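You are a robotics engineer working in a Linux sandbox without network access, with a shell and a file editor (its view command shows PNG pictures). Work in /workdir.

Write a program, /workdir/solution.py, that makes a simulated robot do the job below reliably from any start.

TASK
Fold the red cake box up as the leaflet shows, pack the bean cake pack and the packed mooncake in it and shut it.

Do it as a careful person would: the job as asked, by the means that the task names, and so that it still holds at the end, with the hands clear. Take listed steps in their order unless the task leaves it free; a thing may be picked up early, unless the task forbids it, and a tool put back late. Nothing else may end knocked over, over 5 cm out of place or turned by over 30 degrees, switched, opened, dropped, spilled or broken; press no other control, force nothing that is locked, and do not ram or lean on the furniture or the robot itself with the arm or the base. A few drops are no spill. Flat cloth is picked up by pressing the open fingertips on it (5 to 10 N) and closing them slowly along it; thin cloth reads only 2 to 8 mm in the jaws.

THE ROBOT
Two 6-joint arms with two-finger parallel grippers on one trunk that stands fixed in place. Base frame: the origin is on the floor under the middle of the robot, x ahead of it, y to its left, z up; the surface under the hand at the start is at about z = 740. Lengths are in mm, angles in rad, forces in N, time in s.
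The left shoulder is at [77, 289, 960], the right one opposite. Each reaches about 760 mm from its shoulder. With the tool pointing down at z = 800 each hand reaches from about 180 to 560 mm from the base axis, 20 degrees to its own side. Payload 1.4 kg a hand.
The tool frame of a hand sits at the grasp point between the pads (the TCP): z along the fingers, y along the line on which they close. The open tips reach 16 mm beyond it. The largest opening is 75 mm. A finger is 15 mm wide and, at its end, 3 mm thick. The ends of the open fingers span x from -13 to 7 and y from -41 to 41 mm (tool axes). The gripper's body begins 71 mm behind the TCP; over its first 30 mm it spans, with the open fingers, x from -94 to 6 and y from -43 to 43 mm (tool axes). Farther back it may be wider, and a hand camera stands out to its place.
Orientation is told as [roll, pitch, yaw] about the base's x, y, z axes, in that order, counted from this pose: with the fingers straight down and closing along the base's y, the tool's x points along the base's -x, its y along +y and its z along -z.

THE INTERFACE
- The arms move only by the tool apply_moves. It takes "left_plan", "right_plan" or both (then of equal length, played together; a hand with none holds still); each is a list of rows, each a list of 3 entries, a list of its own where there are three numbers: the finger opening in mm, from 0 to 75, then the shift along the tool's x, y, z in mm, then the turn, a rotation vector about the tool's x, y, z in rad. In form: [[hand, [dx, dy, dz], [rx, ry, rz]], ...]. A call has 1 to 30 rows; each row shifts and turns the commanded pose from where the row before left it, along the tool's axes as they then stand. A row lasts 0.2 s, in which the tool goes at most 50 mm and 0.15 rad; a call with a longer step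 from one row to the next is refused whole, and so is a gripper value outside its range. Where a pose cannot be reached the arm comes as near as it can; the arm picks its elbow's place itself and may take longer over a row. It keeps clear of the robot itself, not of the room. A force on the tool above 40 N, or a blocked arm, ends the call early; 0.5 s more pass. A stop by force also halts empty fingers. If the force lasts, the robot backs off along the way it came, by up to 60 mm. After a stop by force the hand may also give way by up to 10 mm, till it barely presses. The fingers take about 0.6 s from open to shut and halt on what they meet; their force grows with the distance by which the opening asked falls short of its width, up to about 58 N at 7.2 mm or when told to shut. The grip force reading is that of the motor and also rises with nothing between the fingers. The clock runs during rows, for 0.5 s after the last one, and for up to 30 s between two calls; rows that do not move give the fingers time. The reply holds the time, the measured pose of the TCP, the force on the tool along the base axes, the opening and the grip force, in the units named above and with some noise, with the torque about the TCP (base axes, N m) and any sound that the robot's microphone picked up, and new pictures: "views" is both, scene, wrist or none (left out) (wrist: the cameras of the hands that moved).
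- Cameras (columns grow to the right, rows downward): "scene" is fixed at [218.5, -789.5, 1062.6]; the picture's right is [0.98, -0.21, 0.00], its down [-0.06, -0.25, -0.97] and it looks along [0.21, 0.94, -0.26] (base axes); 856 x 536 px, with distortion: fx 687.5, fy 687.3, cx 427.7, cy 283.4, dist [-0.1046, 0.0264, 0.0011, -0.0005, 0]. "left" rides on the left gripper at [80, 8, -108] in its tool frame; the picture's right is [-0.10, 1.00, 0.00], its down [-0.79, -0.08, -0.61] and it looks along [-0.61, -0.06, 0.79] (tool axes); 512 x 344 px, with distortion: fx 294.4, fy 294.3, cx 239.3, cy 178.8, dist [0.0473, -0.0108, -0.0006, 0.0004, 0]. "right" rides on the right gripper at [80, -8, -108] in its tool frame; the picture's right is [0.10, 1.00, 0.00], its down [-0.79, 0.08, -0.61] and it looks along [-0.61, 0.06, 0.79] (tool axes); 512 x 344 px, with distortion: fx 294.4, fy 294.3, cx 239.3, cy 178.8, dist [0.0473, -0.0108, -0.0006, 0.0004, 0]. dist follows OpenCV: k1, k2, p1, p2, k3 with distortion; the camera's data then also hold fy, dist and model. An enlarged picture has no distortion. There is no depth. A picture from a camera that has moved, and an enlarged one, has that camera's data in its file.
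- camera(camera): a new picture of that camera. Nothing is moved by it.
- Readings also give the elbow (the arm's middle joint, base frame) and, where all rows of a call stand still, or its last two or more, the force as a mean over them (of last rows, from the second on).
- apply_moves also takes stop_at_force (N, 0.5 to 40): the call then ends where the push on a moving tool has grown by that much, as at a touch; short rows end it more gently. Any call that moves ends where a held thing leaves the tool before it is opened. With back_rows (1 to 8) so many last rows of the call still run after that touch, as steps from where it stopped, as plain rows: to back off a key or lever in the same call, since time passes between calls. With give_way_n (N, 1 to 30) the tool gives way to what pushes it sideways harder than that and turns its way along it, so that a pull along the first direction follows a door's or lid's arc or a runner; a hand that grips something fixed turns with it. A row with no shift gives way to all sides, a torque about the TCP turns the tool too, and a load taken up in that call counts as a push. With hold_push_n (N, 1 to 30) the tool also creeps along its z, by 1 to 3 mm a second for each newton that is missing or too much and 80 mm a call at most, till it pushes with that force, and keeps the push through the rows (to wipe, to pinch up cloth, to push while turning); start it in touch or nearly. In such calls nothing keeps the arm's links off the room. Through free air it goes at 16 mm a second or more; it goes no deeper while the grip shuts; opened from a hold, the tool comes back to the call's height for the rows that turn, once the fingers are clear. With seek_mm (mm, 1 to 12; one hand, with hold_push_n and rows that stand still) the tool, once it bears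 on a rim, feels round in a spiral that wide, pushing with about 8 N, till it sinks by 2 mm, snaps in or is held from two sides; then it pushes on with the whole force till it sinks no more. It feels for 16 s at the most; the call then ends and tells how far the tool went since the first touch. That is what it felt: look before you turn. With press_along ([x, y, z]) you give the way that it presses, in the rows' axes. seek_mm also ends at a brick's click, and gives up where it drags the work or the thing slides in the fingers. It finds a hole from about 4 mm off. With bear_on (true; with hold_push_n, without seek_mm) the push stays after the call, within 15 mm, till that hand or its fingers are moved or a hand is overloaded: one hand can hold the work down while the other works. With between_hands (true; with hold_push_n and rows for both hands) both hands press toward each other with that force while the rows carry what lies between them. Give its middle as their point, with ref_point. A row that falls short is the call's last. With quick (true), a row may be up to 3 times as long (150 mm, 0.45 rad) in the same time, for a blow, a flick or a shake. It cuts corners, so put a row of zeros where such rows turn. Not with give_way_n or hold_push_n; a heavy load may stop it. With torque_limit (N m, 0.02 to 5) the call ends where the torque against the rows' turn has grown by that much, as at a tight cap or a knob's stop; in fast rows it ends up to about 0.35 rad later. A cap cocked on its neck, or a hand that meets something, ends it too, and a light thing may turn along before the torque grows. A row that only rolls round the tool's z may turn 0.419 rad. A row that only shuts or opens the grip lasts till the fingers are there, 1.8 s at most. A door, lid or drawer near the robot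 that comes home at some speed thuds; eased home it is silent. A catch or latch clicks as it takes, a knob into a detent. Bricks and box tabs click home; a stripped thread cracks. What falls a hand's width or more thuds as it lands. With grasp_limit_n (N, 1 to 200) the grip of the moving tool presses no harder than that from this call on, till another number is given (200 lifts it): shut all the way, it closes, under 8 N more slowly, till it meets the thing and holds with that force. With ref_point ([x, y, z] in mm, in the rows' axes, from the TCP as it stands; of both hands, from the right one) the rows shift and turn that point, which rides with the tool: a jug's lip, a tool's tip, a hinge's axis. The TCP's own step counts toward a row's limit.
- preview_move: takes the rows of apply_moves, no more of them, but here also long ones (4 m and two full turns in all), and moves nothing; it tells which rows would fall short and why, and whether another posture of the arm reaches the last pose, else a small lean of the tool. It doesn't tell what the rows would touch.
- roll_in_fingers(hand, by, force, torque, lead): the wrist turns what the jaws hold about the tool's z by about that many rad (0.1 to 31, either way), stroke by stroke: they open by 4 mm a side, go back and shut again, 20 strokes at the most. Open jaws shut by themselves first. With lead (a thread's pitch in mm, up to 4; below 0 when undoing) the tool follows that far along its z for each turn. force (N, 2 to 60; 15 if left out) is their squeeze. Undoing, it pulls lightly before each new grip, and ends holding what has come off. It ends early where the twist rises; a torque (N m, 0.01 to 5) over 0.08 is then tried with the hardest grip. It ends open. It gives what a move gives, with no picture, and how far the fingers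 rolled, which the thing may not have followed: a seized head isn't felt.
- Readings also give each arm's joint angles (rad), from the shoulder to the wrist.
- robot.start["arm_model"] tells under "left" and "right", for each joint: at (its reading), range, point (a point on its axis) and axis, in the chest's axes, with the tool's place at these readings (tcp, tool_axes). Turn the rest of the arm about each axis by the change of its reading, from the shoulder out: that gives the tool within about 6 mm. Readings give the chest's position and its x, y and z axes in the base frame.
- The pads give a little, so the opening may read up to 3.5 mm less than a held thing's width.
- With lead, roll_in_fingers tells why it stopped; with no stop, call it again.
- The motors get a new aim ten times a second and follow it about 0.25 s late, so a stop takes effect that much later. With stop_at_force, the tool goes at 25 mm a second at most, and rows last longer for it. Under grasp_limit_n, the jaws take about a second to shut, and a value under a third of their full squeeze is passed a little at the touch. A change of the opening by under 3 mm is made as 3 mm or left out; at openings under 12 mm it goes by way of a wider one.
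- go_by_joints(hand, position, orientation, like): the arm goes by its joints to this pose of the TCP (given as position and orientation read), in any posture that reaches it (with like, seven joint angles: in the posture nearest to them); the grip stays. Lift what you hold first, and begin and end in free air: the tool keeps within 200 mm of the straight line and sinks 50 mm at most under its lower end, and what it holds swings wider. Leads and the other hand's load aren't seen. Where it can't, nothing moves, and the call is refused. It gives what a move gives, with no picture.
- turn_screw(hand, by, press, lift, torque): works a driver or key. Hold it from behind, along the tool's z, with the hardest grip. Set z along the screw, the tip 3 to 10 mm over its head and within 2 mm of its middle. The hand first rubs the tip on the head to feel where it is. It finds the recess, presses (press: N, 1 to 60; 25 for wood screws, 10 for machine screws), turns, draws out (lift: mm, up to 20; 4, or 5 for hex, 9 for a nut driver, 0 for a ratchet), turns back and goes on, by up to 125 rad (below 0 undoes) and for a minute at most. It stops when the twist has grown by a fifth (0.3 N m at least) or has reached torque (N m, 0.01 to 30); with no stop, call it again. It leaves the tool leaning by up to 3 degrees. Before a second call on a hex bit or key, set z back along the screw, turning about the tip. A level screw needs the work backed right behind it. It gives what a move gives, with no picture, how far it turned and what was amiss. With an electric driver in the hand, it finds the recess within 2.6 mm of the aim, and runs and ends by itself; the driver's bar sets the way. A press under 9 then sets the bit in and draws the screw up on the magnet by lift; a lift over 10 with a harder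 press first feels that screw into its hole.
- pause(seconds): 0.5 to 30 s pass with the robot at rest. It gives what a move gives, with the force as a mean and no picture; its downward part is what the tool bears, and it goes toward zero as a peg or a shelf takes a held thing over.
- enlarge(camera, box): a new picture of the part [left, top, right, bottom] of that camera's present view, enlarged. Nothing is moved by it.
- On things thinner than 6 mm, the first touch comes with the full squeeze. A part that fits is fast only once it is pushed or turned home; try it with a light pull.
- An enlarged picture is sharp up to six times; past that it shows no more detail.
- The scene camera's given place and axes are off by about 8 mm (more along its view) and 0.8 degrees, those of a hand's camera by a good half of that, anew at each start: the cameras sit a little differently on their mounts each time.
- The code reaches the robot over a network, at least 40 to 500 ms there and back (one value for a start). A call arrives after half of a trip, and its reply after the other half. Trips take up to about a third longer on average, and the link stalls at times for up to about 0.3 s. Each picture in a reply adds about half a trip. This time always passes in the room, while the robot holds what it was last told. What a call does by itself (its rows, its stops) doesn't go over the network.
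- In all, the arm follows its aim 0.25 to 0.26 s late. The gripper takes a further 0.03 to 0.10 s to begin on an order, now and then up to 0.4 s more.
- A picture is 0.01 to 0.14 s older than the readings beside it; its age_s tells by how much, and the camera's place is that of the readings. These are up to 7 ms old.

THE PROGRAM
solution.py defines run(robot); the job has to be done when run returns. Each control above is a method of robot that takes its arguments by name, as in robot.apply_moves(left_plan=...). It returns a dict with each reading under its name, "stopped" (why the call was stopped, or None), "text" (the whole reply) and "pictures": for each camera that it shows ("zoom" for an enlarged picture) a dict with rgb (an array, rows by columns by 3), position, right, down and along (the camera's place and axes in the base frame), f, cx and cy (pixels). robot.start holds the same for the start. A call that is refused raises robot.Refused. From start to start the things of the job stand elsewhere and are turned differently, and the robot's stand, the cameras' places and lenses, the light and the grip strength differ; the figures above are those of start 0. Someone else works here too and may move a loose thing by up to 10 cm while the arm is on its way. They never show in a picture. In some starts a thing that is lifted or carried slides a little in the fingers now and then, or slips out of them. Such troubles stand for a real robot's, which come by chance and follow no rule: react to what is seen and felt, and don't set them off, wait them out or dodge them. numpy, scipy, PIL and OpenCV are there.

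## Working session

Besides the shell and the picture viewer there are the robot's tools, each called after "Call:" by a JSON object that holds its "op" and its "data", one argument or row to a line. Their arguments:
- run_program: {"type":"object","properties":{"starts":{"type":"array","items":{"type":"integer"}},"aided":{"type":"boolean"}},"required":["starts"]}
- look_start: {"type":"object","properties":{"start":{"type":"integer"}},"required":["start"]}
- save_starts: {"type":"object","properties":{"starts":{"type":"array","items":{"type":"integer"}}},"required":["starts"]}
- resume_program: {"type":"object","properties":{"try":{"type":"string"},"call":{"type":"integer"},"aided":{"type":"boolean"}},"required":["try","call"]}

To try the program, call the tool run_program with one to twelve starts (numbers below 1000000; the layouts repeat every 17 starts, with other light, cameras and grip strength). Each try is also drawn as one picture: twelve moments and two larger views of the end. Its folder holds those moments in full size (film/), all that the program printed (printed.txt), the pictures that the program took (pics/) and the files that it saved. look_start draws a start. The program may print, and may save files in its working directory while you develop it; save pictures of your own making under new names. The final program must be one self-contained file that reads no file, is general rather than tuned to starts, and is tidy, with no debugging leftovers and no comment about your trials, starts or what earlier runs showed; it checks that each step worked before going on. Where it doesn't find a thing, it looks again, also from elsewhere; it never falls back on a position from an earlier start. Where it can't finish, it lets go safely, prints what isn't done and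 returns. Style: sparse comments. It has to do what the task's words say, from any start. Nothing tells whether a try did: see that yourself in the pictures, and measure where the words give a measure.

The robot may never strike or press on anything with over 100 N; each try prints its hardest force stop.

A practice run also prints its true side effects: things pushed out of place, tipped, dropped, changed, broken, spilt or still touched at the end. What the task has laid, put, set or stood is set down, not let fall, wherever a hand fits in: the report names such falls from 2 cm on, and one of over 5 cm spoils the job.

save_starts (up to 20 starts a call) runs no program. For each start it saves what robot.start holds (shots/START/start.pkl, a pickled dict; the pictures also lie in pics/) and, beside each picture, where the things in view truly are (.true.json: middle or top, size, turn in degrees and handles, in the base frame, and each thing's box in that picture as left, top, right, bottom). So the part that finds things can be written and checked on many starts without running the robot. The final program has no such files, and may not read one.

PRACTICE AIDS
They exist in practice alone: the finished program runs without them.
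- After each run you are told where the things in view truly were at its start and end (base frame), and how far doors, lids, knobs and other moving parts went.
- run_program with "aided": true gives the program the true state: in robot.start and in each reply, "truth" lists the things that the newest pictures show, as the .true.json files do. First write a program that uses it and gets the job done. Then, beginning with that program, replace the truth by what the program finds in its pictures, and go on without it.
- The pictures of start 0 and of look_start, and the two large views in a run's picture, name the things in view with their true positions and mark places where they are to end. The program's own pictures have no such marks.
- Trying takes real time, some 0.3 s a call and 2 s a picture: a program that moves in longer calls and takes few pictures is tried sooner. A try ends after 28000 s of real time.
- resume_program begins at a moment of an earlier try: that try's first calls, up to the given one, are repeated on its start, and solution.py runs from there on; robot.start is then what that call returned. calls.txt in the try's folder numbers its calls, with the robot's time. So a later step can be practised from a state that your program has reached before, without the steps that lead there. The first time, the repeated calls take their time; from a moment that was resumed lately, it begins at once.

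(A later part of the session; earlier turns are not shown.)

Call:
{"op": "run_program", "data": {
  "starts": [47,49,50,51,52,55,59,61],
  "aided": true
}}

```text
start 47: the program ran to its end; ended at 1024 s after 490 calls; force stops 0; side effects: none; picture: runs/108_start47/film.png
truly, at the start (base frame, mm): red cake box middle [431.0, 265.0, 741.0], turned -81.0 degrees; bean cake pack middle [468.0, -48.0, 750.0], turned -32.0 degrees; red cake box inside top [435.0, 266.0, 743.0], turned -81.0 degrees; packed mooncake middle [363.0, -38.0, 751.0], turned -28.0 degrees; red cake box front wall middle [337.0, 250.0, 741.0], turned to 0.0 degrees (shut 90.0, open 0.0); yellow t-shirt middle [577.0, -406.0, 766.0], its own corners (two of the hem, then the upper outer ends) [[595.0, -414.0, 741.0], [561.0, -356.0, 741.0], [539.0, -319.0, 745.0], [643.0, -479.0, 741.0]], the middle of its top edge [576.0, -291.0, 741.0], 24% lying open; red cake box right front ear middle [356.0, 139.0, 741.0], turned to -0.0 degrees (shut 90.0, open 0.0); red cake box left front ear middle [320.0, 361.0, 741.0], turned to -0.0 degrees (shut 90.0, open 0.0); red cake box right outer wall middle [451.0, 144.0, 741.0], turned to 0.0 degrees (shut 90.0, open 0.0); red cake box left outer wall middle [411.0, 386.0, 741.0], turned to 0.0 degrees (shut 90.0, open 0.0); red cake box right wall top middle [457.0, 107.0, 741.0], turned to 0.0 degrees (shut 90.0, open 0.0); red cake box left wall top middle [405.0, 423.0, 741.0], turned to 0.0 degrees (shut 90.0, open 0.0); red cake box back wall middle [525.0, 281.0, 741.0], turned to -0.0 degrees (shut 90.0, open 0.0); red cake box right inner wall middle [463.0, 71.0, 741.0], turned to 0.0 degrees (shut 90.0, open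 0.0); red cake box right back ear middle [542.0, 169.0, 741.0], turned to 0.0 degrees (shut 90.0, open 0.0); red cake box left inner wall middle [399.0, 459.0, 741.0], turned to 0.0 degrees (shut 90.0, open 0.0)
truly, at the end (base frame, mm): red cake box middle [458.0, 7.0, 741.0], turned -130.0 degrees; bean cake pack middle [486.0, 32.0, 753.0], turned -41.0 degrees; red cake box inside top [461.0, 4.0, 743.0], turned -130.0 degrees; packed mooncake middle [442.0, -19.0, 754.0], turned -40.0 degrees; red cake box left lid wing middle [514.0, 62.0, 846.0], turned to 87.1 degrees (shut 90.0, open 0.0); red cake box right lid wing middle [413.0, -58.0, 846.0], turned to 86.6 degrees (shut 90.0, open 0.0); red cake box left wall top middle [513.0, 72.0, 809.0], turned to 93.4 degrees (shut 90.0, open 0.0); red cake box tuck flap middle [432.0, 29.0, 907.0], turned to 61.9 degrees (shut 90.0, open 0.0); red cake box right wall top middle [403.0, -58.0, 809.0], turned to 92.8 degrees (shut 90.0, open 0.0); red cake box left outer wall middle [515.0, 75.0, 776.0], turned to 89.6 degrees (shut 90.0, open 0.0); red cake box right outer wall middle [401.0, -61.0, 776.0], turned to 89.6 degrees (shut 90.0, open 0.0); red cake box left inner wall middle [510.0, 69.0, 776.0], turned to 85.9 degrees (shut 90.0, open 0.0); red cake box right inner wall middle [405.0, -55.0, 776.0], turned to 86.6 degrees (shut 90.0, open 0.0); red cake box lid middle [480.0, -12.0, 860.0], turned to 33.8 degrees (shut 90.0, open 0.0); red cake box front wall middle [411.0, 46.0, 775.0], turned to 90.6 degrees (shut 90.0, open 0.0); red cake box back wall middle [505.0, -33.0, 776.0], turned to 89.6 degrees (shut 90.0, open 0.0)
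truly, parts that move: red cake box front wall turns from 90 (shut) to 0 (open) degrees: 0 at the start, 0 to 156.2 on the way, 90.6 at the end; red cake box right front ear turns from 90 (shut) to 0 (open) degrees: -0 at the start, -59.3 to 172 on the way, 89.6 at the end; red cake box left front ear turns from 90 (shut) to 0 (open) degrees: -0 at the start, -59.3 to 172 on the way, 89.6 at the end; red cake box right outer wall turns from 90 (shut) to 0 (open) degrees: 0 at the start, 0 to 90.4 on the way, 89.6 at the end; red cake box left outer wall turns from 90 (shut) to 0 (open) degrees: 0 at the start, 0 to 90.4 on the way, 89.6 at the end; red cake box right wall top turns from 90 (shut) to 0 (open) degrees: 0 at the start, 0 to 98.2 on the way, 92.8 at the end; red cake box left wall top turns from 90 (shut) to 0 (open) degrees: 0 at the start, 0 to 98.4 on the way, 93.4 at the end; red cake box back wall turns from 90 (shut) to 0 (open) degrees: -0 at the start, -0 to 151 on the way, 89.6 at the end
opening the lid again: a place is out of the left hand's reach
TROUBLE opening the lid again ['shut_box', 'ensure', 'attempt', 'ensure']
calls 490 t 1023.5 real 2288

start 49: the program ran to its end; ended at 1235 s after 564 calls; force stops 1, the hardest at 40 N; side effects: none; picture: runs/108_start49/film.png
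truly, at the start (base frame, mm): red cake box middle [321.0, 102.0, 741.0], turned -92.0 degrees; bean cake pack middle [218.0, -178.0, 750.0], turned -93.0 degrees; red cake box inside top [325.0, 102.0, 743.0], turned -92.0 degrees; packed mooncake middle [496.0, -256.0, 751.0], turned 56.0 degrees; red cake box front wall middle [226.0, 105.0, 741.0], turned to 0.0 degrees (shut 90.0, open 0.0); red cake box back wall middle [417.0, 99.0, 741.0], turned to -0.0 degrees (shut 90.0, open 0.0); red cake box left outer wall middle [325.0, 225.0, 741.0], turned to 0.0 degrees (shut 90.0, open 0.0); red cake box right outer wall middle [317.0, -20.0, 741.0], turned to 0.0 degrees (shut 90.0, open 0.0); red cake box left front ear middle [230.0, 218.0, 741.0], turned to -0.0 degrees (shut 90.0, open 0.0); red cake box right front ear middle [223.0, -7.0, 741.0], turned to -0.0 degrees (shut 90.0, open 0.0); red cake box left back ear middle [419.0, 212.0, 741.0], turned to 0.0 degrees (shut 90.0, open 0.0); red cake box right back ear middle [412.0, -13.0, 741.0], turned to 0.0 degrees (shut 90.0, open 0.0); red cake box left wall top middle [326.0, 262.0, 741.0], turned to 0.0 degrees (shut 90.0, open 0.0); red cake box right wall top middle [316.0, -57.0, 741.0], turned to 0.0 degrees (shut 90.0, open 0.0); red cake box lid middle [510.0, 97.0, 741.0], turned to -0.0 degrees (shut 90.0, open 0.0); red cake box left inner wall middle [327.0, 299.0, 741.0], turned to 0.0 degrees (shut 90.0, open 0.0)
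truly, at the end (base frame, mm): red cake box middle [283.0, 69.0, 741.0], turned -83.0 degrees; bean cake pack middle [280.0, 108.0, 753.0], turned -173.0 degrees; packed mooncake middle [299.0, 45.0, 754.0], turned 8.0 degrees; red cake box right lid wing middle [289.0, -8.0, 828.0], turned to 89.8 degrees (shut 90.0, open 0.0); red cake box left lid wing middle [270.0, 145.0, 828.0], turned to 90.2 degrees (shut 90.0, open 0.0); red cake box right wall top middle [293.0, -16.0, 809.0], turned to 91.3 degrees (shut 90.0, open 0.0); red cake box left wall top middle [272.0, 153.0, 809.0], turned to 93.2 degrees (shut 90.0, open 0.0); red cake box tuck flap middle [223.0, 61.0, 873.0], turned to 62.2 degrees (shut 90.0, open 0.0); red cake box right outer wall middle [294.0, -19.0, 776.0], turned to 89.6 degrees (shut 90.0, open 0.0); red cake box right inner wall middle [293.0, -12.0, 776.0], turned to 88.1 degrees (shut 90.0, open 0.0); red cake box left outer wall middle [272.0, 157.0, 776.0], turned to 89.6 degrees (shut 90.0, open 0.0); red cake box left inner wall middle [272.0, 150.0, 776.0], turned to 86.2 degrees (shut 90.0, open 0.0); red cake box lid middle [296.0, 71.0, 847.0], turned to 49.6 degrees (shut 90.0, open 0.0); red cake box front wall middle [222.0, 61.0, 775.0], turned to 90.9 degrees (shut 90.0, open 0.0); red cake box back wall middle [343.0, 76.0, 776.0], turned to 91.1 degrees (shut 90.0, open 0.0)
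truly, parts that move: red cake box front wall turns from 90 (shut) to 0 (open) degrees: 0 at the start, 0 to 159.3 on the way, 90.9 at the end; red cake box back wall turns from 90 (shut) to 0 (open) degrees: -0 at the start, -0 to 150.8 on the way, 91.1 at the end; red cake box left outer wall turns from 90 (shut) to 0 (open) degrees: 0 at the start, 0 to 90.4 on the way, 89.6 at the end; red cake box right outer wall turns from 90 (shut) to 0 (open) degrees: 0 at the start, 0 to 90.4 on the way, 89.6 at the end; red cake box left front ear turns from 90 (shut) to 0 (open) degrees: -0 at the start, -70.8 to 172 on the way, 89.6 at the end; red cake box right front ear turns from 90 (shut) to 0 (open) degrees: -0 at the start, -70.8 to 172 on the way, 89.6 at the end; red cake box left back ear turns from 90 (shut) to 0 (open) degrees: 0 at the start, -35.5 to 172 on the way, 89.5 at the end; red cake box right back ear turns from 90 (shut) to 0 (open) degrees: 0 at the start, -35.5 to 172 on the way, 89.5 at the end
moving the blank: stopped in row 4 (right hand): the force on the tool passed its limit at 40 N (the readings are from after the stop); the commanded pose is now the measured one
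opening the lid again: left hand out of reach, approached as far as the arm can: row 11 (row 11: the arm would meet the robot's body; short by 4.0 mm and 0.07 rad)
opening the lid again: left hand out of reach, approached as far as the arm can: row 9 (row 9: the arm would meet the robot's body; short by 6.0 mm and 0.087 rad)
opening the lid again: left hand out of reach, approached as far as the arm can: row 9 (row 9: the arm would meet the robot's body; short by 6.0 mm and 0.087 rad)
opening the lid again: left hand out of reach, approached as far as the arm can: row 9 (row 9: the arm would meet the robot's body; short by 6.0 mm and 0.087 rad)
TROUBLE opening the lid again ['shut_box', 'ensure', 'attempt', 'ensure']
calls 564 t 1233.6 real 2598

start 50: the program ran to its end; ended at 1179 s after 555 calls; force stops 0; side effects: none; picture: runs/108_start50/film.png
truly, at the start (base frame, mm): red cake box middle [313.0, 169.0, 741.0], turned -83.0 degrees; bean cake pack middle [511.0, -170.0, 750.0], turned 4.0 degrees; red cake box inside top [317.0, 170.0, 743.0], turned -83.0 degrees; packed mooncake middle [360.0, -186.0, 751.0], turned -173.0 degrees; yellow t-shirt middle [477.0, -456.0, 766.0], its own corners (two of the hem, then the upper outer ends) [[495.0, -464.0, 741.0], [461.0, -406.0, 741.0], [439.0, -369.0, 745.0], [543.0, -529.0, 741.0]], the middle of its top edge [476.0, -341.0, 741.0], 24% lying open; red cake box front wall middle [219.0, 158.0, 741.0], turned to 0.0 degrees (shut 90.0, open 0.0); red cake box right outer wall middle [328.0, 48.0, 741.0], turned to 0.0 degrees (shut 90.0, open 0.0); red cake box back wall middle [408.0, 181.0, 741.0], turned to -0.0 degrees (shut 90.0, open 0.0); red cake box right front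 ear middle [234.0, 46.0, 741.0], turned to -0.0 degrees (shut 90.0, open 0.0); red cake box left outer wall middle [299.0, 291.0, 741.0], turned to 0.0 degrees (shut 90.0, open 0.0); red cake box right back ear middle [421.0, 69.0, 741.0], turned to 0.0 degrees (shut 90.0, open 0.0); red cake box right wall top middle [333.0, 11.0, 741.0], turned to 0.0 degrees (shut 90.0, open 0.0); red cake box left front ear middle [206.0, 269.0, 741.0], turned to -0.0 degrees (shut 90.0, open 0.0); red cake box left back ear middle [393.0, 292.0, 741.0], turned to 0.0 degrees (shut 90.0, open 0.0); red cake box left wall top middle [294.0, 328.0, 741.0], turned to 0.0 degrees (shut 90.0, open 0.0); red cake box right inner wall middle [337.0, -26.0, 741.0], turned to 0.0 degrees (shut 90.0, open 0.0)
truly, at the end (base frame, mm): red cake box left wall top middle [408.0, 163.0, 809.0], turned to 93.5 degrees (shut 90.0, open 0.0); red cake box right wall top middle [433.0, -6.0, 810.0], turned to 87.1 degrees (shut 90.0, open 0.0); red cake box left outer wall middle [407.0, 166.0, 776.0], turned to 89.6 degrees (shut 90.0, open 0.0); red cake box left lid wing middle [410.0, 155.0, 782.0], turned to 89.2 degrees (shut 90.0, open 0.0); red cake box right outer wall middle [433.0, -9.0, 776.0], turned to 89.6 degrees (shut 90.0, open 0.0); red cake box left inner wall middle [408.0, 159.0, 776.0], turned to 85.9 degrees (shut 90.0, open 0.0); red cake box right lid wing middle [432.0, 6.0, 782.0], turned to 99.3 degrees (shut 90.0, open 0.0); red cake box right inner wall middle [432.0, -2.0, 776.0], turned to 92.3 degrees (shut 90.0, open 0.0); red cake box lid middle [421.0, 78.0, 807.0], turned to 91.1 degrees (shut 90.0, open 0.0); red cake box front wall middle [359.0, 69.0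, 775.0], turned to 89.3 degrees (shut 90.0, open 0.0); red cake box tuck flap middle [362.0, 70.0, 774.0], turned to 88.5 degrees (shut 90.0, open 0.0); red cake box back wall middle [481.0, 87.0, 776.0], turned to 91.1 degrees (shut 90.0, open 0.0); yellow t-shirt middle [477.0, -456.0, 766.0], its own corners (two of the hem, then the upper outer ends) [[495.0, -464.0, 741.0], [461.0, -406.0, 741.0], [439.0, -369.0, 745.0], [543.0, -529.0, 741.0]], the middle of its top edge [476.0, -341.0, 741.0], 24% lying open
truly, parts that move: red cake box front wall turns from 90 (shut) to 0 (open) degrees: 0 at the start, 0 to 160.6 on the way, 89.3 at the end; red cake box right outer wall turns from 90 (shut) to 0 (open) degrees: 0 at the start, 0 to 90.5 on the way, 89.6 at the end; red cake box back wall turns from 90 (shut) to 0 (open) degrees: -0 at the start, -0 to 151.2 on the way, 91.1 at the end; red cake box right front ear turns from 90 (shut) to 0 (open) degrees: -0 at the start, -75.1 to 172 on the way, 89.5 at the end; red cake box left outer wall turns from 90 (shut) to 0 (open) degrees: 0 at the start, -0.1 to 90.4 on the way, 89.6 at the end; red cake box right back ear turns from 90 (shut) to 0 (open) degrees: 0 at the start, -36.6 to 172 on the way, 89.5 at the end; red cake box right wall top turns from 90 (shut) to 0 (open) degrees: 0 at the start, 0 to 98.3 on the way, 87.1 at the end; red cake box left front ear turns from 90 (shut) to 0 (open) degrees: -0 at the start, -75.1 to 172 on the way, 89.5 at the end
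setting the bean cake pack aside: the bean cake pack is out of sight
bending the front wall: stopped in row 18 (right hand): the arm was blocked; the commanded pose is now the measured one
calls 555 t 1178.5 real 2833

start 51: the program ran to its end; ended at 1223 s after 470 calls; force stops 0; side effects: none; picture: runs/108_start51/film.png
truly, at the start (base frame, mm): red cake box middle [356.0, 134.0, 741.0], turned -89.0 degrees; bean cake pack middle [359.0, -225.0, 750.0], turned 109.0 degrees; red cake box inside top [360.0, 134.0, 743.0], turned -89.0 degrees; packed mooncake middle [267.0, -178.0, 751.0], turned 124.0 degrees; red cake box right inner wall middle [360.0, -63.0, 741.0], turned to 0.0 degrees (shut 90.0, open 0.0); red cake box front wall middle [261.0, 132.0, 741.0], turned to 0.0 degrees (shut 90.0, open 0.0); red cake box right wall top middle [360.0, -26.0, 741.0], turned to 0.0 degrees (shut 90.0, open 0.0); red cake box right front ear middle [264.0, 19.0, 741.0], turned to -0.0 degrees (shut 90.0, open 0.0); red cake box right outer wall middle [359.0, 11.0, 741.0], turned to 0.0 degrees (shut 90.0, open 0.0); red cake box left front ear middle [260.0, 244.0, 741.0], turned to -0.0 degrees (shut 90.0, open 0.0); red cake box right back ear middle [453.0, 23.0, 741.0], turned to 0.0 degrees (shut 90.0, open 0.0); red cake box left outer wall middle [354.0, 256.0, 741.0], turned to 0.0 degrees (shut 90.0, open 0.0); red cake box back wall middle [452.0, 136.0, 741.0], turned to -0.0 degrees (shut 90.0, open 0.0); red cake box left wall top middle [353.0, 294.0, 741.0], turned to 0.0 degrees (shut 90.0, open 0.0); red cake box left back ear middle [448.0, 248.0, 741.0], turned to 0.0 degrees (shut 90.0, open 0.0); red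 cake box left inner wall middle [352.0, 330.0, 741.0], turned to 0.0 degrees (shut 90.0, open 0.0)
truly, at the end (base frame, mm): red cake box middle [494.0, 4.0, 741.0], turned -151.0 degrees; bean cake pack middle [527.0, 21.0, 753.0], turned 118.0 degrees; red cake box inside top [496.0, 1.0, 743.0], turned -151.0 degrees; packed mooncake middle [467.0, -10.0, 754.0], turned -61.0 degrees; red cake box right lid wing middle [428.0, -39.0, 843.0], turned to 87.5 degrees (shut 90.0, open 0.0); red cake box left lid wing middle [564.0, 36.0, 843.0], turned to 89.9 degrees (shut 90.0, open 0.0); red cake box tuck flap middle [475.0, 38.0, 903.0], turned to 60.0 degrees (shut 90.0, open 0.0); red cake box right wall top middle [419.0, -37.0, 809.0], turned to 91.8 degrees (shut 90.0, open 0.0); red cake box left wall top middle [568.0, 45.0, 809.0], turned to 93.7 degrees (shut 90.0, open 0.0); red cake box left front ear middle [552.0, 74.0, 774.0], turned to 89.6 degrees (shut 90.0, open 0.0); red cake box right outer wall middle [416.0, -38.0, 776.0], turned to 89.6 degrees (shut 90.0, open 0.0); red cake box left outer wall middle [571.0, 47.0, 776.0], turned to 89.6 degrees (shut 90.0, open 0.0); red cake box right inner wall middle [422.0, -35.0, 776.0], turned to 87.6 degrees (shut 90.0, open 0.0); box leaflet middle [797.0, 106.0, 873.0], turned -93.0 degrees; red cake box left inner wall middle [565.0, 43.0, 776.0], turned to 85.7 degrees (shut 90.0, open 0.0); red cake box lid middle [507.0, -19.0, 858.0], turned to 36.7 degrees (shut 90.0, open 0.0)
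truly, parts that move: red cake box right inner wall turns from 90 (shut) to 0 (open) degrees: 0 at the start, 0 to 118 on the way, 87.6 at the end; red cake box front wall turns from 90 (shut) to 0 (open) degrees: 0 at the start, 0 to 148.4 on the way, 90.6 at the end; red cake box right wall top turns from 90 (shut) to 0 (open) degrees: 0 at the start, 0 to 98.4 on the way, 91.8 at the end; red cake box right front ear turns from 90 (shut) to 0 (open) degrees: -0 at the start, -32.2 to 172 on the way, 89.5 at the end; red cake box right outer wall turns from 90 (shut) to 0 (open) degrees: 0 at the start, 0 to 90.5 on the way, 89.6 at the end; red cake box left front ear turns from 90 (shut) to 0 (open) degrees: -0 at the start, -32.2 to 172 on the way, 89.6 at the end; red cake box right back ear turns from 90 (shut) to 0 (open) degrees: 0 at the start, -47.7 to 172 on the way, 89.5 at the end; red cake box left outer wall turns from 90 (shut) to 0 (open) degrees: 0 at the start, 0 to 90.4 on the way, 89.6 at the end
opening the lid again: a place is out of the left hand's reach
TROUBLE opening the lid again ['shut_box', 'ensure', 'attempt', 'ensure']
calls 470 t 1221.6 real 2715

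start 52: the program ran to its end; ended at 944 s after 446 calls; force stops 0; side effects: none; picture: runs/108_start52/film.png
truly, at the start (base frame, mm): red cake box middle [379.0, 122.0, 741.0], turned -80.0 degrees; bean cake pack middle [292.0, -196.0, 750.0], turned 46.0 degrees; red cake box inside top [383.0, 123.0, 743.0], turned -80.0 degrees; packed mooncake middle [425.0, -250.0, 751.0], turned -151.0 degrees; red cake box left outer wall middle [359.0, 243.0, 741.0], turned to 0.0 degrees (shut 90.0, open 0.0); red cake box front wall middle [286.0, 106.0, 741.0], turned to 0.0 degrees (shut 90.0, open 0.0); red cake box left front ear middle [268.0, 217.0, 741.0], turned to -0.0 degrees (shut 90.0, open 0.0); red cake box left wall top middle [353.0, 280.0, 741.0], turned to 0.0 degrees (shut 90.0, open 0.0); red cake box back wall middle [474.0, 138.0, 741.0], turned to -0.0 degrees (shut 90.0, open 0.0); red cake box left back ear middle [453.0, 249.0, 741.0], turned to 0.0 degrees (shut 90.0, open 0.0); red cake box left inner wall middle [347.0, 316.0, 741.0], turned to 0.0 degrees (shut 90.0, open 0.0); red cake box right outer wall middle [400.0, 1.0, 741.0], turned to 0.0 degrees (shut 90.0, open 0.0); red cake box right front ear middle [305.0, -5.0, 741.0], turned to -0.0 degrees (shut 90.0, open 0.0); red cake box right back ear middle [491.0, 27.0, 741.0], turned to 0.0 degrees (shut 90.0, open 0.0); red cake box right inner wall middle [412.0, -72.0, 741.0], turned to 0.0 degrees (shut 90.0, open 0.0); red cake box left lid wing middle [550.0, 255.0, 741.0], turned to 0.0 degrees (shut 90.0, open 0.0)
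truly, at the end (base frame, mm): red cake box left wall top middle [274.0, 159.0, 809.0], turned to 91.8 degrees (shut 90.0, open 0.0); red cake box right wall top middle [305.0, -9.0, 810.0], turned to 84.9 degrees (shut 90.0, open 0.0); red cake box left outer wall middle [274.0, 162.0, 776.0], turned to 89.6 degrees (shut 90.0, open 0.0); red cake box left lid wing middle [277.0, 151.0, 782.0], turned to 89.8 degrees (shut 90.0, open 0.0); red cake box left inner wall middle [275.0, 155.0, 776.0], turned to 87.6 degrees (shut 90.0, open 0.0); red cake box right outer wall middle [306.0, -12.0, 776.0], turned to 89.6 degrees (shut 90.0, open 0.0); red cake box right lid wing middle [304.0, -1.0, 782.0], turned to 90.4 degrees (shut 90.0, open 0.0); red cake box right inner wall middle [305.0, -5.0, 777.0], turned to 94.5 degrees (shut 90.0, open 0.0); red cake box lid middle [290.0, 75.0, 807.0], turned to 91.1 degrees (shut 90.0, open 0.0); red cake box front wall middle [229.0, 64.0, 775.0], turned to 89.2 degrees (shut 90.0, open 0.0); red cake box tuck flap middle [232.0, 64.0, 774.0], turned to 88.5 degrees (shut 90.0, open 0.0); red cake box back wall middle [350.0, 86.0, 776.0], turned to 91.1 degrees (shut 90.0, open 0.0)
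truly, parts that move: red cake box left outer wall turns from 90 (shut) to 0 (open) degrees: 0 at the start, -0.2 to 90.4 on the way, 89.6 at the end; red cake box front wall turns from 90 (shut) to 0 (open) degrees: 0 at the start, 0 to 160.6 on the way, 89.2 at the end; red cake box left front ear turns from 90 (shut) to 0 (open) degrees: -0 at the start, -75.6 to 170.9 on the way, 89.5 at the end; red cake box left wall top turns from 90 (shut) to 0 (open) degrees: 0 at the start, 0 to 98.3 on the way, 91.8 at the end; red cake box back wall turns from 90 (shut) to 0 (open) degrees: -0 at the start, -0 to 151 on the way, 91.1 at the end; red cake box left back ear turns from 90 (shut) to 0 (open) degrees: 0 at the start, -35.7 to 172 on the way, 89.6 at the end; red cake box left inner wall turns from 90 (shut) to 0 (open) degrees: 0 at the start, -0.2 to 103.7 on the way, 87.6 at the end; red cake box right outer wall turns from 90 (shut) to 0 (open) degrees: 0 at the start, 0 to 90.5 on the way, 89.6 at the end
calls 446 t 944.0 real 2229

start 55: the program ran to its end; ended at 1272 s after 561 calls; force stops 1, the hardest at 40 N; side effects: none; picture: runs/108_start55/film.png
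truly, at the start (base frame, mm): red cake box middle [336.0, 132.0, 741.0], turned -71.0 degrees; bean cake pack middle [290.0, -262.0, 750.0], turned 28.0 degrees; red cake box inside top [339.0, 133.0, 743.0], turned -71.0 degrees; packed mooncake middle [319.0, -171.0, 751.0], turned 93.0 degrees; red cake box back wall middle [426.0, 163.0, 741.0], turned to -0.0 degrees (shut 90.0, open 0.0); red cake box left outer wall middle [296.0, 248.0, 741.0], turned to 0.0 degrees (shut 90.0, open 0.0); red cake box left back ear middle [388.0, 269.0, 741.0], turned to 0.0 degrees (shut 90.0, open 0.0); red cake box left wall top middle [283.0, 283.0, 741.0], turned to 0.0 degrees (shut 90.0, open 0.0); red cake box front wall middle [246.0, 101.0, 741.0], turned to 0.0 degrees (shut 90.0, open 0.0); red cake box left front ear middle [210.0, 208.0, 741.0], turned to -0.0 degrees (shut 90.0, open 0.0); red cake box left inner wall middle [271.0, 318.0, 741.0], turned to 0.0 degrees (shut 90.0, open 0.0); red cake box lid middle [515.0, 194.0, 741.0], turned to -0.0 degrees (shut 90.0, open 0.0); red cake box left lid wing middle [482.0, 291.0, 741.0], turned to 0.0 degrees (shut 90.0, open 0.0); red cake box right back ear middle [461.0, 56.0, 741.0], turned to 0.0 degrees (shut 90.0, open 0.0); red cake box right outer wall middle [375.0, 16.0, 741.0], turned to 0.0 degrees (shut 90.0, open 0.0); red cake box right inner wall middle [400.0, -54.0, 741.0], turned to 0.0 degrees (shut 90.0, open 0.0)
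truly, at the end (base frame, mm): red cake box middle [495.0, -12.0, 741.0], turned -153.0 degrees; bean cake pack middle [530.0, 7.0, 753.0], turned -61.0 degrees; packed mooncake middle [471.0, -28.0, 754.0], turned -62.0 degrees; red cake box right lid wing middle [429.0, -51.0, 841.0], turned to 90.9 degrees (shut 90.0, open 0.0); red cake box right wall top middle [419.0, -51.0, 810.0], turned to 90.3 degrees (shut 90.0, open 0.0); red cake box tuck flap middle [475.0, 25.0, 897.0], turned to 64.5 degrees (shut 90.0, open 0.0); red cake box right outer wall middle [416.0, -53.0, 776.0], turned to 89.6 degrees (shut 90.0, open 0.0); red cake box right inner wall middle [422.0, -50.0, 776.0], turned to 89.1 degrees (shut 90.0, open 0.0); red cake box lid middle [506.0, -34.0, 857.0], turned to 38.4 degrees (shut 90.0, open 0.0); red cake box left lid wing middle [565.0, 20.0, 841.0], turned to 89.6 degrees (shut 90.0, open 0.0); red cake box left front ear middle [555.0, 57.0, 774.0], turned to 89.6 degrees (shut 90.0, open 0.0); red cake box left wall top middle [570.0, 27.0, 809.0], turned to 93.6 degrees (shut 90.0, open 0.0); red cake box front wall middle [466.0, 42.0, 775.0], turned to 90.6 degrees (shut 90.0, open 0.0); red cake box left outer wall middle [573.0, 29.0, 776.0], turned to 89.6 degrees (shut 90.0, open 0.0); red cake box left inner wall middle [567.0, 25.0, 776.0], turned to 85.7 degrees (shut 90.0, open 0.0); red cake box back wall middle [523.0, -67.0, 776.0], turned to 89.9 degrees (shut 90.0, open 0.0)
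truly, parts that move: red cake box back wall turns from 90 (shut) to 0 (open) degrees: -0 at the start, -0 to 150.7 on the way, 89.9 at the end; red cake box left outer wall turns from 90 (shut) to 0 (open) degrees: 0 at the start, -0.1 to 90.4 on the way, 89.6 at the end; red cake box left back ear turns from 90 (shut) to 0 (open) degrees: 0 at the start, -34.7 to 172 on the way, 89.6 at the end; red cake box left wall top turns from 90 (shut) to 0 (open) degrees: 0 at the start, 0 to 98.3 on the way, 93.6 at the end; red cake box front wall turns from 90 (shut) to 0 (open) degrees: 0 at the start, 0 to 160.3 on the way, 90.6 at the end; red cake box left front ear turns from 90 (shut) to 0 (open) degrees: -0 at the start, -74.7 to 170.2 on the way, 89.6 at the end; red cake box left inner wall turns from 90 (shut) to 0 (open) degrees: 0 at the start, 0 to 119.9 on the way, 85.7 at the end; red cake box lid turns from 90 (shut) to 0 (open) degrees: -0 at the start, -15.7 to 85.8 on the way, 38.4 at the end
moving the blank: stopped in row 3 (left hand): the force on the tool passed its limit at 40 N (the readings are from after the stop); the commanded pose is now the measured one
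TROUBLE opening the lid again ['shut_box', 'ensure', 'attempt', 'ensure']
calls 561 t 1271.9 real 2841

start 59: the program ran to its end; ended at 1285 s after 524 calls; force stops 0; side effects: none; picture: runs/108_start59/film.png
truly, at the start (base frame, mm): red cake box middle [222.0, 234.0, 741.0], turned -84.0 degrees; bean cake pack middle [267.0, -43.0, 750.0], turned -3.0 degrees; red cake box inside top [226.0, 235.0, 743.0], turned -84.0 degrees; packed mooncake middle [356.0, 37.0, 751.0], turned 10.0 degrees; red cake box right inner wall middle [243.0, 39.0, 741.0], turned to 0.0 degrees (shut 90.0, open 0.0); red cake box right wall top middle [239.0, 75.0, 741.0], turned to 0.0 degrees (shut 90.0, open 0.0); red cake box right outer wall middle [235.0, 112.0, 741.0], turned to 0.0 degrees (shut 90.0, open 0.0); red cake box right back ear middle [327.0, 132.0, 741.0], turned to 0.0 degrees (shut 90.0, open 0.0); red cake box back wall middle [317.0, 244.0, 741.0], turned to -0.0 degrees (shut 90.0, open 0.0); red cake box left back ear middle [304.0, 356.0, 741.0], turned to 0.0 degrees (shut 90.0, open 0.0); red cake box left outer wall middle [209.0, 356.0, 741.0], turned to 0.0 degrees (shut 90.0, open 0.0); red cake box left wall top middle [205.0, 393.0, 741.0], turned to 0.0 degrees (shut 90.0, open 0.0); red cake box right lid wing middle [422.0, 152.0, 741.0], turned to 0.0 degrees (shut 90.0, open 0.0); red cake box lid middle [410.0, 254.0, 741.0], turned to -0.0 degrees (shut 90.0, open 0.0); red cake box left lid wing middle [400.0, 356.0, 741.0], turned to 0.0 degrees (shut 90.0, open 0.0); red cake box front wall middle [127.0, 224.0, 741.0], turned to 0.0 degrees (shut 90.0, open 0.0)
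truly, at the end (base frame, mm): red cake box middle [502.0, 19.0, 741.0], turned -143.0 degrees; bean cake pack middle [540.0, 41.0, 753.0], turned -57.0 degrees; red cake box inside top [504.0, 16.0, 743.0], turned -143.0 degrees; packed mooncake middle [486.0, 1.0, 754.0], turned -53.0 degrees; box leaflet middle [705.0, 241.0, 873.0], turned -89.0 degrees; red cake box right lid wing middle [444.0, -31.0, 842.0], turned to 92.5 degrees (shut 90.0, open 0.0); red cake box left lid wing middle [567.0, 61.0, 842.0], turned to 89.5 degrees (shut 90.0, open 0.0); red cake box tuck flap middle [478.0, 51.0, 901.0], turned to 60.5 degrees (shut 90.0, open 0.0); red cake box right wall top middle [434.0, -32.0, 809.0], turned to 91.9 degrees (shut 90.0, open 0.0); red cake box left wall top middle [570.0, 70.0, 809.0], turned to 93.0 degrees (shut 90.0, open 0.0); red cake box right outer wall middle [431.0, -34.0, 776.0], turned to 89.6 degrees (shut 90.0, open 0.0); red cake box left outer wall middle [573.0, 72.0, 776.0], turned to 89.6 degrees (shut 90.0, open 0.0); red cake box right inner wall middle [437.0, -30.0, 776.0], turned to 87.5 degrees (shut 90.0, open 0.0); red cake box left inner wall middle [567.0, 68.0, 776.0], turned to 86.4 degrees (shut 90.0, open 0.0); red cake box lid middle [518.0, -2.0, 857.0], turned to 37.6 degrees (shut 90.0, open 0.0); red cake box front wall middle [465.0, 68.0, 775.0], turned to 90.6 degrees (shut 90.0, open 0.0)
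truly, parts that move: red cake box right inner wall turns from 90 (shut) to 0 (open) degrees: 0 at the start, 0 to 119 on the way, 87.5 at the end; red cake box right wall top turns from 90 (shut) to 0 (open) degrees: 0 at the start, 0 to 98.3 on the way, 91.9 at the end; red cake box right outer wall turns from 90 (shut) to 0 (open) degrees: 0 at the start, 0 to 90.5 on the way, 89.6 at the end; red cake box right back ear turns from 90 (shut) to 0 (open) degrees: 0 at the start, -44.9 to 172 on the way, 89.5 at the end; red cake box back wall turns from 90 (shut) to 0 (open) degrees: -0 at the start, -0 to 153.5 on the way, 89.5 at the end; red cake box left back ear turns from 90 (shut) to 0 (open) degrees: 0 at the start, -44.9 to 172 on the way, 89.6 at the end; red cake box left outer wall turns from 90 (shut) to 0 (open) degrees: 0 at the start, 0 to 90.4 on the way, 89.6 at the end; red cake box left wall top turns from 90 (shut) to 0 (open) degrees: 0 at the start, 0 to 98.3 on the way, 93 at the end
packing the packed mooncake: the packed mooncake is out of sight
opening the lid again: a place is out of the left hand's reach
TROUBLE opening the lid again ['shut_box', 'ensure', 'attempt', 'ensure']
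calls 524 t 1283.7 real 2805

start 61: the program ran to its end; ended at 1065 s after 468 calls; force stops 0; side effects: none; picture: runs/108_start61/film.png
truly, at the start (base frame, mm): red cake box middle [391.0, 180.0, 741.0], turned -104.0 degrees; bean cake pack middle [476.0, -198.0, 750.0], turned -91.0 degrees; red cake box inside top [395.0, 179.0, 743.0], turned -104.0 degrees; packed mooncake middle [324.0, -206.0, 751.0], turned 41.0 degrees; yellow t-shirt middle [477.0, -506.0, 766.0], its own corners (two of the hem, then the upper outer ends) [[495.0, -514.0, 741.0], [461.0, -456.0, 741.0], [439.0, -419.0, 745.0], [543.0, -579.0, 741.0]], the middle of its top edge [476.0, -391.0, 741.0], 24% lying open; red cake box front wall middle [298.0, 202.0, 741.0], turned to 0.0 degrees (shut 90.0, open 0.0); red cake box right front ear middle [273.0, 93.0, 742.0], turned to -0.0 degrees (shut 90.0, open 0.0); red cake box right outer wall middle [362.0, 61.0, 741.0], turned to -0.0 degrees (shut 90.0, open 0.0); red cake box right wall top middle [353.0, 25.0, 741.0], turned to 0.0 degrees (shut 90.0, open 0.0); red cake box left front ear middle [325.0, 311.0, 741.0], turned to -0.0 degrees (shut 90.0, open 0.0); red cake box right inner wall middle [345.0, -11.0, 741.0], turned to 0.0 degrees (shut 90.0, open 0.0); red cake box back wall middle [484.0, 158.0, 741.0], turned to -0.0 degrees (shut 90.0, open 0.0); red cake box right back ear middle [456.0, 49.0, 741.0], turned to 0.0 degrees (shut 90.0, open 0.0); red cake box left outer wall middle [419.0, 299.0, 741.0], turned to 0.0 degrees (shut 90.0, open 0.0); red cake box left wall top middle [428.0, 335.0, 741.0], turned to 0.0 degrees (shut 90.0, open 0.0); red cake box left back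 ear middle [509.0, 267.0, 741.0], turned to 0.0 degrees (shut 90.0, open 0.0)
truly, at the end (base frame, mm): red cake box left wall top middle [401.0, 152.0, 810.0], turned to 88.0 degrees (shut 90.0, open 0.0); red cake box right wall top middle [417.0, -18.0, 809.0], turned to 93.5 degrees (shut 90.0, open 0.0); red cake box left outer wall middle [400.0, 155.0, 776.0], turned to 89.6 degrees (shut 90.0, open 0.0); red cake box left lid wing middle [403.0, 140.0, 782.0], turned to 98.2 degrees (shut 90.0, open 0.0); red cake box left inner wall middle [401.0, 148.0, 776.0], turned to 91.4 degrees (shut 90.0, open 0.0); red cake box right outer wall middle [417.0, -21.0, 776.0], turned to 89.6 degrees (shut 90.0, open 0.0); red cake box right lid wing middle [417.0, -9.0, 782.0], turned to 90.1 degrees (shut 90.0, open 0.0); red cake box right inner wall middle [417.0, -14.0, 776.0], turned to 85.9 degrees (shut 90.0, open 0.0); red cake box lid middle [409.0, 67.0, 807.0], turned to 91.2 degrees (shut 90.0, open 0.0); red cake box front wall middle [347.0, 61.0, 775.0], turned to 89.3 degrees (shut 90.0, open 0.0); red cake box tuck flap middle [350.0, 62.0, 774.0], turned to 88.5 degrees (shut 90.0, open 0.0); red cake box back wall middle [470.0, 73.0, 776.0], turned to 91.0 degrees (shut 90.0, open 0.0); yellow t-shirt middle [477.0, -506.0, 766.0], its own corners (two of the hem, then the upper outer ends) [[495.0, -514.0, 741.0], [461.0, -456.0, 741.0], [439.0, -419.0, 745.0], [543.0, -579.0, 741.0]], the middle of its top edge [476.0, -391.0, 741.0], 24% lying open
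truly, parts that move: red cake box front wall turns from 90 (shut) to 0 (open) degrees: 0 at the start, 0 to 148.3 on the way, 89.3 at the end; red cake box right front ear turns from 90 (shut) to 0 (open) degrees: -0 at the start, -31.7 to 172 on the way, 89.5 at the end; red cake box right outer wall turns from 90 (shut) to 0 (open) degrees: -0 at the start, -0 to 90.5 on the way, 89.6 at the end; red cake box right wall top turns from 90 (shut) to 0 (open) degrees: 0 at the start, 0 to 98.1 on the way, 93.5 at the end; red cake box left front ear turns from 90 (shut) to 0 (open) degrees: -0 at the start, -31.7 to 171.2 on the way, 89.5 at the end; red cake box right inner wall turns from 90 (shut) to 0 (open) degrees: 0 at the start, 0 to 112.3 on the way, 85.9 at the end; red cake box back wall turns from 90 (shut) to 0 (open) degrees: -0 at the start, -0 to 150.7 on the way, 91 at the end; red cake box right back ear turns from 90 (shut) to 0 (open) degrees: 0 at the start, -35 to 171.9 on the way, 89.6 at the end
calls 468 t 1064.3 real 2586
```

```bash
cd /workdir
for n in 47 51; do echo == $n; grep -n "fold_tuck" runs/108_start$n/log.txt | head -1; awk '/fold_tuck/{f=1} f' runs/108_start$n/log.txt | sed -E 's/ (lfe|lbe|rfe|rbe|lout|rout|ltop|rtop|linn|rinn|front|back):[-0-9~?()]+//g' | cut -c1-230 | head -50; done
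```

```text
== 47
84:419 fold_tuck>let_go>look lr  653/824 [395  65   1] d[-2  7  2] front:90? back:89? lid:-6? lfe:90 lbe:90? lwin:91 lout:90 ltop:92 linn:87 rfe:90 rbe:90 rwin:89(86) rout:90 rtop:92 rinn:87 0s
419 fold_tuck>let_go>look lr  653/824 [395  65   1] d[-2  7  2] lid:-6? lwin:91 rwin:89(86) 0s
427 fold_tuck>look lr  704/883 [392  63   0] d[-2  6  1] tuck:42 lwin:91 rwin:89(86) 4s
428    w crease_tuck>curl_tuck tuck:44 lid:-4 lwin:88 rwin:86 red [394, 57, 741]y-91t0 bean[402, 95, 753]y-3t0 pack[398, 29, 754]y-1t0
429    w crease_tuck>curl_tuck tuck:46 lid:-4 lwin:88 rwin:86 red [394, 57, 741]y-91t0 bean[402, 95, 753]y-3t0 pack[398, 29, 754]y-1t0
430 crease_tuck>curl_tuck>glance l  247/294 [399  65   1] d[5 8 2] lid:-1(-4) tuck:42(46) lwin:91 rwin:89(86) 0s
431    w crease_tuck>curl_tuck tuck:133 lid:21 lwin:88 rwin:86 red [395, 57, 741]y-91t0 bean[403, 95, 753]y-3t0 pack[399, 29, 754]y-1t0
436 crease_tuck>look lr  772/978 [393  63   0] d[-2  6  1] lid:4(0) tuck:64 lwin:91 rwin:89(86) 5s
437    w close_lid>curl_tuck tuck:66 lwin:88 rwin:86 red [395, 57, 741]y-91t0 bean[403, 95, 753]y-3t0 pack[399, 29, 754]y-1t0
438    w close_lid>curl_tuck tuck:66 lwin:88 rwin:86 red [395, 57, 741]y-91t0 bean[403, 95, 753]y-3t0 pack[399, 29, 754]y-1t0
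439 close_lid>curl_tuck>glance l  194/240 [398  63  -0] d[3 6 1] lid:4(0) tuck:64 lwin:91 rwin:89(86) 0s
440    w close_lid>curl_tuck tuck:138 lid:19 lwin:88 rwin:86 red [394, 57, 741]y-91t0 bean[402, 95, 753]y-3t0 pack[398, 29, 754]y-1t0
441    w close_lid>press_lid lid:86 tuck:59 lwin:89 rwin:89 red [379, 57, 741]y-91t0 bean[386, 95, 753]y-2t0 pack[384, 28, 754]y0t0
442    w close_lid>press_lid tuck:63 lid:50 lwin:88 rwin:88 red [377, 57, 741]y-90t0 bean[384, 96, 753]y-1t0 pack[382, 29, 754]y0t0
445 close_lid>press_lid>look lr  601/753 [376  64   2] d[-1  7  2] lid:53(50) tuck:60(63) lwin:90 rwin:90 6s
446    w reopen_lid rwin:88 tuck:63 lid:50 lwin:88 red [377, 57, 741]y-90t0 bean[384, 96, 753]y-1t0 pack[382, 29, 754]y0t0
447    w reopen_lid>press_on rwin:88 lwin:88 tuck:63 lid:50 red [377, 57, 741]y-90t0 bean[384, 96, 753]y-1t0 pack[382, 29, 754]y0t0
448    w reopen_lid>press_on rwin:88 lwin:88 tuck:63 lid:50 red [377, 57, 741]y-90t0 bean[384, 96, 753]y-1t0 pack[382, 29, 754]y0t0
449    w reopen_lid rwin:88 tuck:63 lwin:88 lid:50 red [377, 57, 741]y-90t0 bean[384, 96, 753]y-1t0 pack[382, 29, 754]y0t0
450    w reopen_lid lwin:88 tuck:54 rwin:86 lid:17 red [433, 53, 742]y-119t0 bean[458, 84, 754]y-30t0 pack[424, 26, 754]y-28t0
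451    w reopen_lid rwin:86 tuck:62 lid:33 lwin:88 red [392, 40, 741]y-95t0 bean[401, 77, 753]y-6t0 pack[394, 11, 754]y-5t0
452    w reopen_lid rwin:87 tuck:68 lwin:88 lid:34 red [394, 44, 741]y-95t0 bean[403, 82, 753]y-6t0 pack[396, 15, 754]y-5t0
455 reopen_lid>look lr  825/985 [391  51  -4] d[-3  7  1] lid:36 tuck:70 lwin:90 rwin:90(87) 5s
456    w reopen_lid rwin:87 lwin:88 tuck:68 lid:34 red [394, 44, 741]y-95t0 bean[403, 82, 753]y-6t0 pack[396, 15, 754]y-5t0
457    w reopen_lid>press_on rwin:87 lwin:88 lid:34 tuck:68 red [394, 44, 741]y-95t0 bean[403, 82, 753]y-6t0 pack[396, 15, 754]y-5t0
458    w reopen_lid>press_on rwin:87 lwin:88 tuck:68 lid:34 red [394, 44, 741]y-95t0 bean[403, 82, 753]y-6t0 pack[396, 15, 754]y-5t0
459    w reopen_lid lwin:88 rwin:87 tuck:68 lid:34 red [394, 44, 741]y-95t0 bean[403, 82, 753]y-6t0 pack[396, 15, 754]y-5t0
460    w reopen_lid lwin:88 tuck:59 rwin:86 lid:20 red [449, 34, 742]y-125t0 bean[476, 62, 753]y-36t0 pack[437, 7, 754]y-34t0
461    w reopen_lid rwin:86 tuck:62 lid:31 lwin:88 red [405, 23, 741]y-103t0 bean[418, 59, 753]y-13t0 pack[403, -7, 754]y-12t0
462    w reopen_lid rwin:86 tuck:70 lwin:88 lid:33 red [410, 29, 741]y-103t0 bean[423, 65, 753]y-14t0 pack[407, -1, 754]y-12t0
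465 reopen_lid>look lr  813/980 [408  35 -11] d[-2  6  2] lid:35 tuck:73(70) lwin:91(88) rwin:90(86) 4s
466    w reopen_lid rwin:86 lwin:88 tuck:70 lid:33 red [410, 29, 741]y-103t0 bean[423, 65, 753]y-14t0 pack[407, -1, 754]y-12t0
467    w reopen_lid>press_on rwin:86 lwin:88 lid:33 tuck:70 red [410, 29, 741]y-103t0 bean[423, 65, 753]y-14t0 pack[407, -1, 754]y-12t0
468    w reopen_lid>press_on rwin:86 lwin:88 tuck:70 lid:33 red [410, 29, 741]y-103t0 bean[423, 65, 753]y-14t0 pack[407, -1, 754]y-12t0
469    w reopen_lid lwin:88 tuck:70 rwin:86 lid:33 red [410, 29, 741]y-103t0 bean[423, 65, 753]y-14t0 pack[407, -1, 754]y-12t0
470    w reopen_lid lwin:87 rwin:86 tuck:62 lid:31 red [462, 8, 741]y-132t0 bean[492, 33, 753]y-43t0 pack[445, -17, 754]y-42t0
471    w reopen_lid rwin:87 tuck:62 lid:37 lwin:87 red [461, 9, 741]y-132t0 bean[491, 33, 753]y-43t0 pack[445, -17, 754]y-42t0
472    w reopen_lid rwin:87 tuck:62 lid:37 lwin:87 red [461, 9, 741]y-132t0 bean[491, 33, 753]y-43t0 pack[445, -17, 754]y-42t0
475 reopen_lid>look lr  648/784 [456  17 -41] d[-5  8  1] lid:38 tuck:63 lwin:91(87) rwin:90 10s
476    w reopen_lid rwin:87 lwin:87 tuck:62 lid:37 red [461, 9, 741]y-132t0 bean[491, 33, 753]y-43t0 pack[445, -17, 754]y-42t0
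477    w reopen_lid>press_on rwin:87 lwin:87 lid:37 tuck:62 red [461, 9, 741]y-132t0 bean[491, 33, 753]y-43t0 pack[445, -17, 754]y-42t0
478    w reopen_lid>press_on rwin:87 lwin:87 tuck:62 lid:37 red [461, 9, 741]y-132t0 bean[491, 33, 753]y-43t0 pack[445, -17, 754]y-42t0
479    w reopen_lid tuck:62 rwin:87 lwin:87 lid:37 red [461, 9, 741]y-132t0 bean[491, 33, 753]y-43t0 pack[445, -17, 754]y-42t0
490 look lr  729/900 [457  19 -39] d[-1 12  1] T2 lid:37(34) tuck:63 lwin:91(87) rwin:90(87) 0s
== 51
81:403 fold_tuck>let_go>look lr  530/753 [395  66   1] d[-8 -0  1] front:90? back:89? lid:-4? lfe:90 lbe:90 lwin:88~2(90) lout:90 ltop:92 linn:87 rfe:90 rbe:90 rwin:94(88) rout:90 rtop:92 rinn:87 0s
403 fold_tuck>let_go>look lr  530/753 [395  66   1] d[-8 -0  1] lid:-4? lwin:88~2(90) rwin:94(88) 0s
411 fold_tuck>look lr  587/805 [395  65   1] d[-7  1  1] tuck:42 lwin:88(90) rwin:94(88) 3s
412    w crease_tuck>curl_tuck tuck:44 lwin:90 rwin:88 red [402, 64, 741]y-90t0 bean[405, 102, 753]y178t0 pack[402, 35, 754]y0t0
413    w crease_tuck>curl_tuck tuck:44 lwin:90 rwin:88 red [402, 64, 741]y-90t0 bean[405, 102, 753]y178t0 pack[402, 35, 754]y0t0
414 crease_tuck>curl_tuck>glance l  210/258 [397  67   1] d[-5  3  1] tuck:43 lwin:88(90) rwin:94(88) 0s
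415    w crease_tuck>curl_tuck tuck:128 lid:27 lwin:90 rwin:88 red [404, 65, 741]y-91t0 bean[407, 102, 753]y178t0 pack[403, 36, 754]y0t0
420 crease_tuck>look lr  701/942 [397  65   0] d[-7  1  1] lid:10(6) tuck:65 lwin:87(90) rwin:94(88) 4s
421    w close_lid>curl_tuck tuck:66 lid:6 lwin:90 rwin:88 red [404, 64, 741]y-91t0 bean[406, 102, 753]y178t0 pack[403, 35, 754]y0t0
422    w close_lid>curl_tuck tuck:66 lid:6 lwin:90 rwin:88 red [404, 64, 741]y-91t0 bean[406, 102, 753]y178t0 pack[403, 35, 754]y0t0
423 close_lid>curl_tuck>glance l  139/206 [399  64  -0] d[-5 -0  1] lid:10(6) tuck:66 lwin:87(90) rwin:94(88) 0s
424    w close_lid>curl_tuck tuck:134 lid:21 lwin:90 rwin:88 red [403, 64, 741]y-91t0 bean[405, 101, 753]y178t0 pack[402, 35, 754]y0t0
425    w close_lid>press_lid lid:86 tuck:55 lwin:90 rwin:89 red [389, 64, 741]y-89t0 bean[389, 101, 753]y180t0 pack[389, 34, 754]y2t0
426    w close_lid>press_lid tuck:61 lid:50 lwin:90 rwin:88 red [388, 64, 741]y-89t0 bean[388, 101, 753]y-180t0 pack[388, 34, 754]y2t0
429 close_lid>press_lid>look lr  444/642 [383  64   2] d[-5  0  1] lid:53(50) tuck:58 lwin:90 rwin:90 16s
430    w reopen_lid rwin:88 tuck:61 lwin:90 lid:50 red [388, 64, 741]y-89t0 bean[388, 101, 753]y-180t0 pack[388, 34, 754]y2t0
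431    w reopen_lid>press_on rwin:88 lwin:90 tuck:61 lid:50 red [388, 64, 741]y-89t0 bean[388, 101, 753]y-180t0 pack[388, 34, 754]y2t0
432    w reopen_lid>press_on rwin:88 lwin:90 tuck:61 lid:50 red [388, 64, 741]y-89t0 bean[388, 101, 753]y-180t0 pack[388, 34, 754]y2t0
433    w reopen_lid rwin:88 tuck:61 lwin:90 lid:50 red [388, 64, 741]y-89t0 bean[388, 101, 753]y-180t0 pack[388, 34, 754]y2t0
434    w reopen_lid lwin:90 tuck:54 rwin:88 lid:18 red [441, 61, 742]y-116t0 bean[459, 94, 753]y153t0 pack[428, 35, 754]y-26t0
435    w reopen_lid rwin:88 tuck:60 lid:36 lwin:90 red [395, 44, 741]y-92t0 bean[396, 81, 753]y178t0 pack[394, 14, 754]y0t0
436    w reopen_lid rwin:88 tuck:64 lwin:90 lid:38 red [399, 50, 741]y-91t0 bean[400, 87, 753]y178t0 pack[397, 20, 754]y0t0
439 reopen_lid>look lr  673/886 [392  50  -1] d[-7 -0  0] lid:40 tuck:64 lwin:90 rwin:90(88) 5s
440    w reopen_lid rwin:88 lwin:90 tuck:64 lid:38 red [399, 50, 741]y-91t0 bean[400, 87, 753]y178t0 pack[397, 20, 754]y0t0
441    w reopen_lid>press_on rwin:88 lwin:90 lid:38 tuck:64 red [399, 50, 741]y-91t0 bean[400, 87, 753]y178t0 pack[397, 20, 754]y0t0
442    w reopen_lid>press_on rwin:88 lwin:90 tuck:64 lid:38 red [399, 50, 741]y-91t0 bean[400, 87, 753]y178t0 pack[397, 20, 754]y0t0
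443    w reopen_lid tuck:64 rwin:88 lwin:90 lid:38 red [399, 50, 741]y-91t0 bean[400, 87, 753]y178t0 pack[397, 20, 754]y0t0
444    w reopen_lid lwin:90 tuck:60 rwin:88 lid:22 red [452, 44, 741]y-119t0 bean[471, 76, 753]y150t0 pack[437, 18, 754]y-29t0
445    w reopen_lid rwin:88 tuck:60 lid:35 lwin:90 red [453, 41, 741]y-121t0 bean[473, 73, 753]y149t0 pack[438, 15, 754]y-30t0
446    w reopen_lid rwin:88 tuck:60 lid:35 lwin:90 red [453, 41, 741]y-121t0 bean[473, 73, 753]y149t0 pack[438, 15, 754]y-30t0
449 reopen_lid>look lr  625/788 [445  42 -30] d[-8  1  1] lid:36 tuck:61 lwin:92 rwin:89 13s
450    w reopen_lid rwin:88 lwin:90 tuck:60 lid:35 red [453, 41, 741]y-121t0 bean[473, 73, 753]y149t0 pack[438, 15, 754]y-30t0
451    w reopen_lid>press_on rwin:88 lwin:90 lid:35 tuck:60 red [453, 41, 741]y-121t0 bean[473, 73, 753]y149t0 pack[438, 15, 754]y-30t0
452    w reopen_lid>press_on rwin:88 lwin:90 tuck:60 lid:35 red [453, 41, 741]y-121t0 bean[473, 73, 753]y149t0 pack[438, 15, 754]y-30t0
453    w reopen_lid tuck:60 lwin:90 rwin:88 lid:35 red [453, 41, 741]y-121t0 bean[473, 73, 753]y149t0 pack[438, 15, 754]y-30t0
454    w reopen_lid lwin:90 rwin:88 tuck:60 lid:34 red [497, 4, 741]y-152t0 bean[530, 21, 753]y117t0 pack[470, -10, 754]y-62t0
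455    w reopen_lid rwin:88 lid:37 tuck:60 lwin:90 red [494, 4, 741]y-151t0 bean[527, 21, 753]y118t0 pack[467, -10, 754]y-61t0
456    w reopen_lid rwin:88 tuck:60 lid:37 lwin:90 red [494, 4, 741]y-151t0 bean[527, 21, 753]y118t0 pack[467, -10, 754]y-61t0
459 reopen_lid>look lr  598/787 [484   8 -61] d[-10   4   0] lid:38 tuck:60 lwin:93(90) rwin:88 9s
470 look lr  530/719 [488   9 -60] d[-6  5  1] lid:38 tuck:60 lwin:93(90) rwin:88 0s
```

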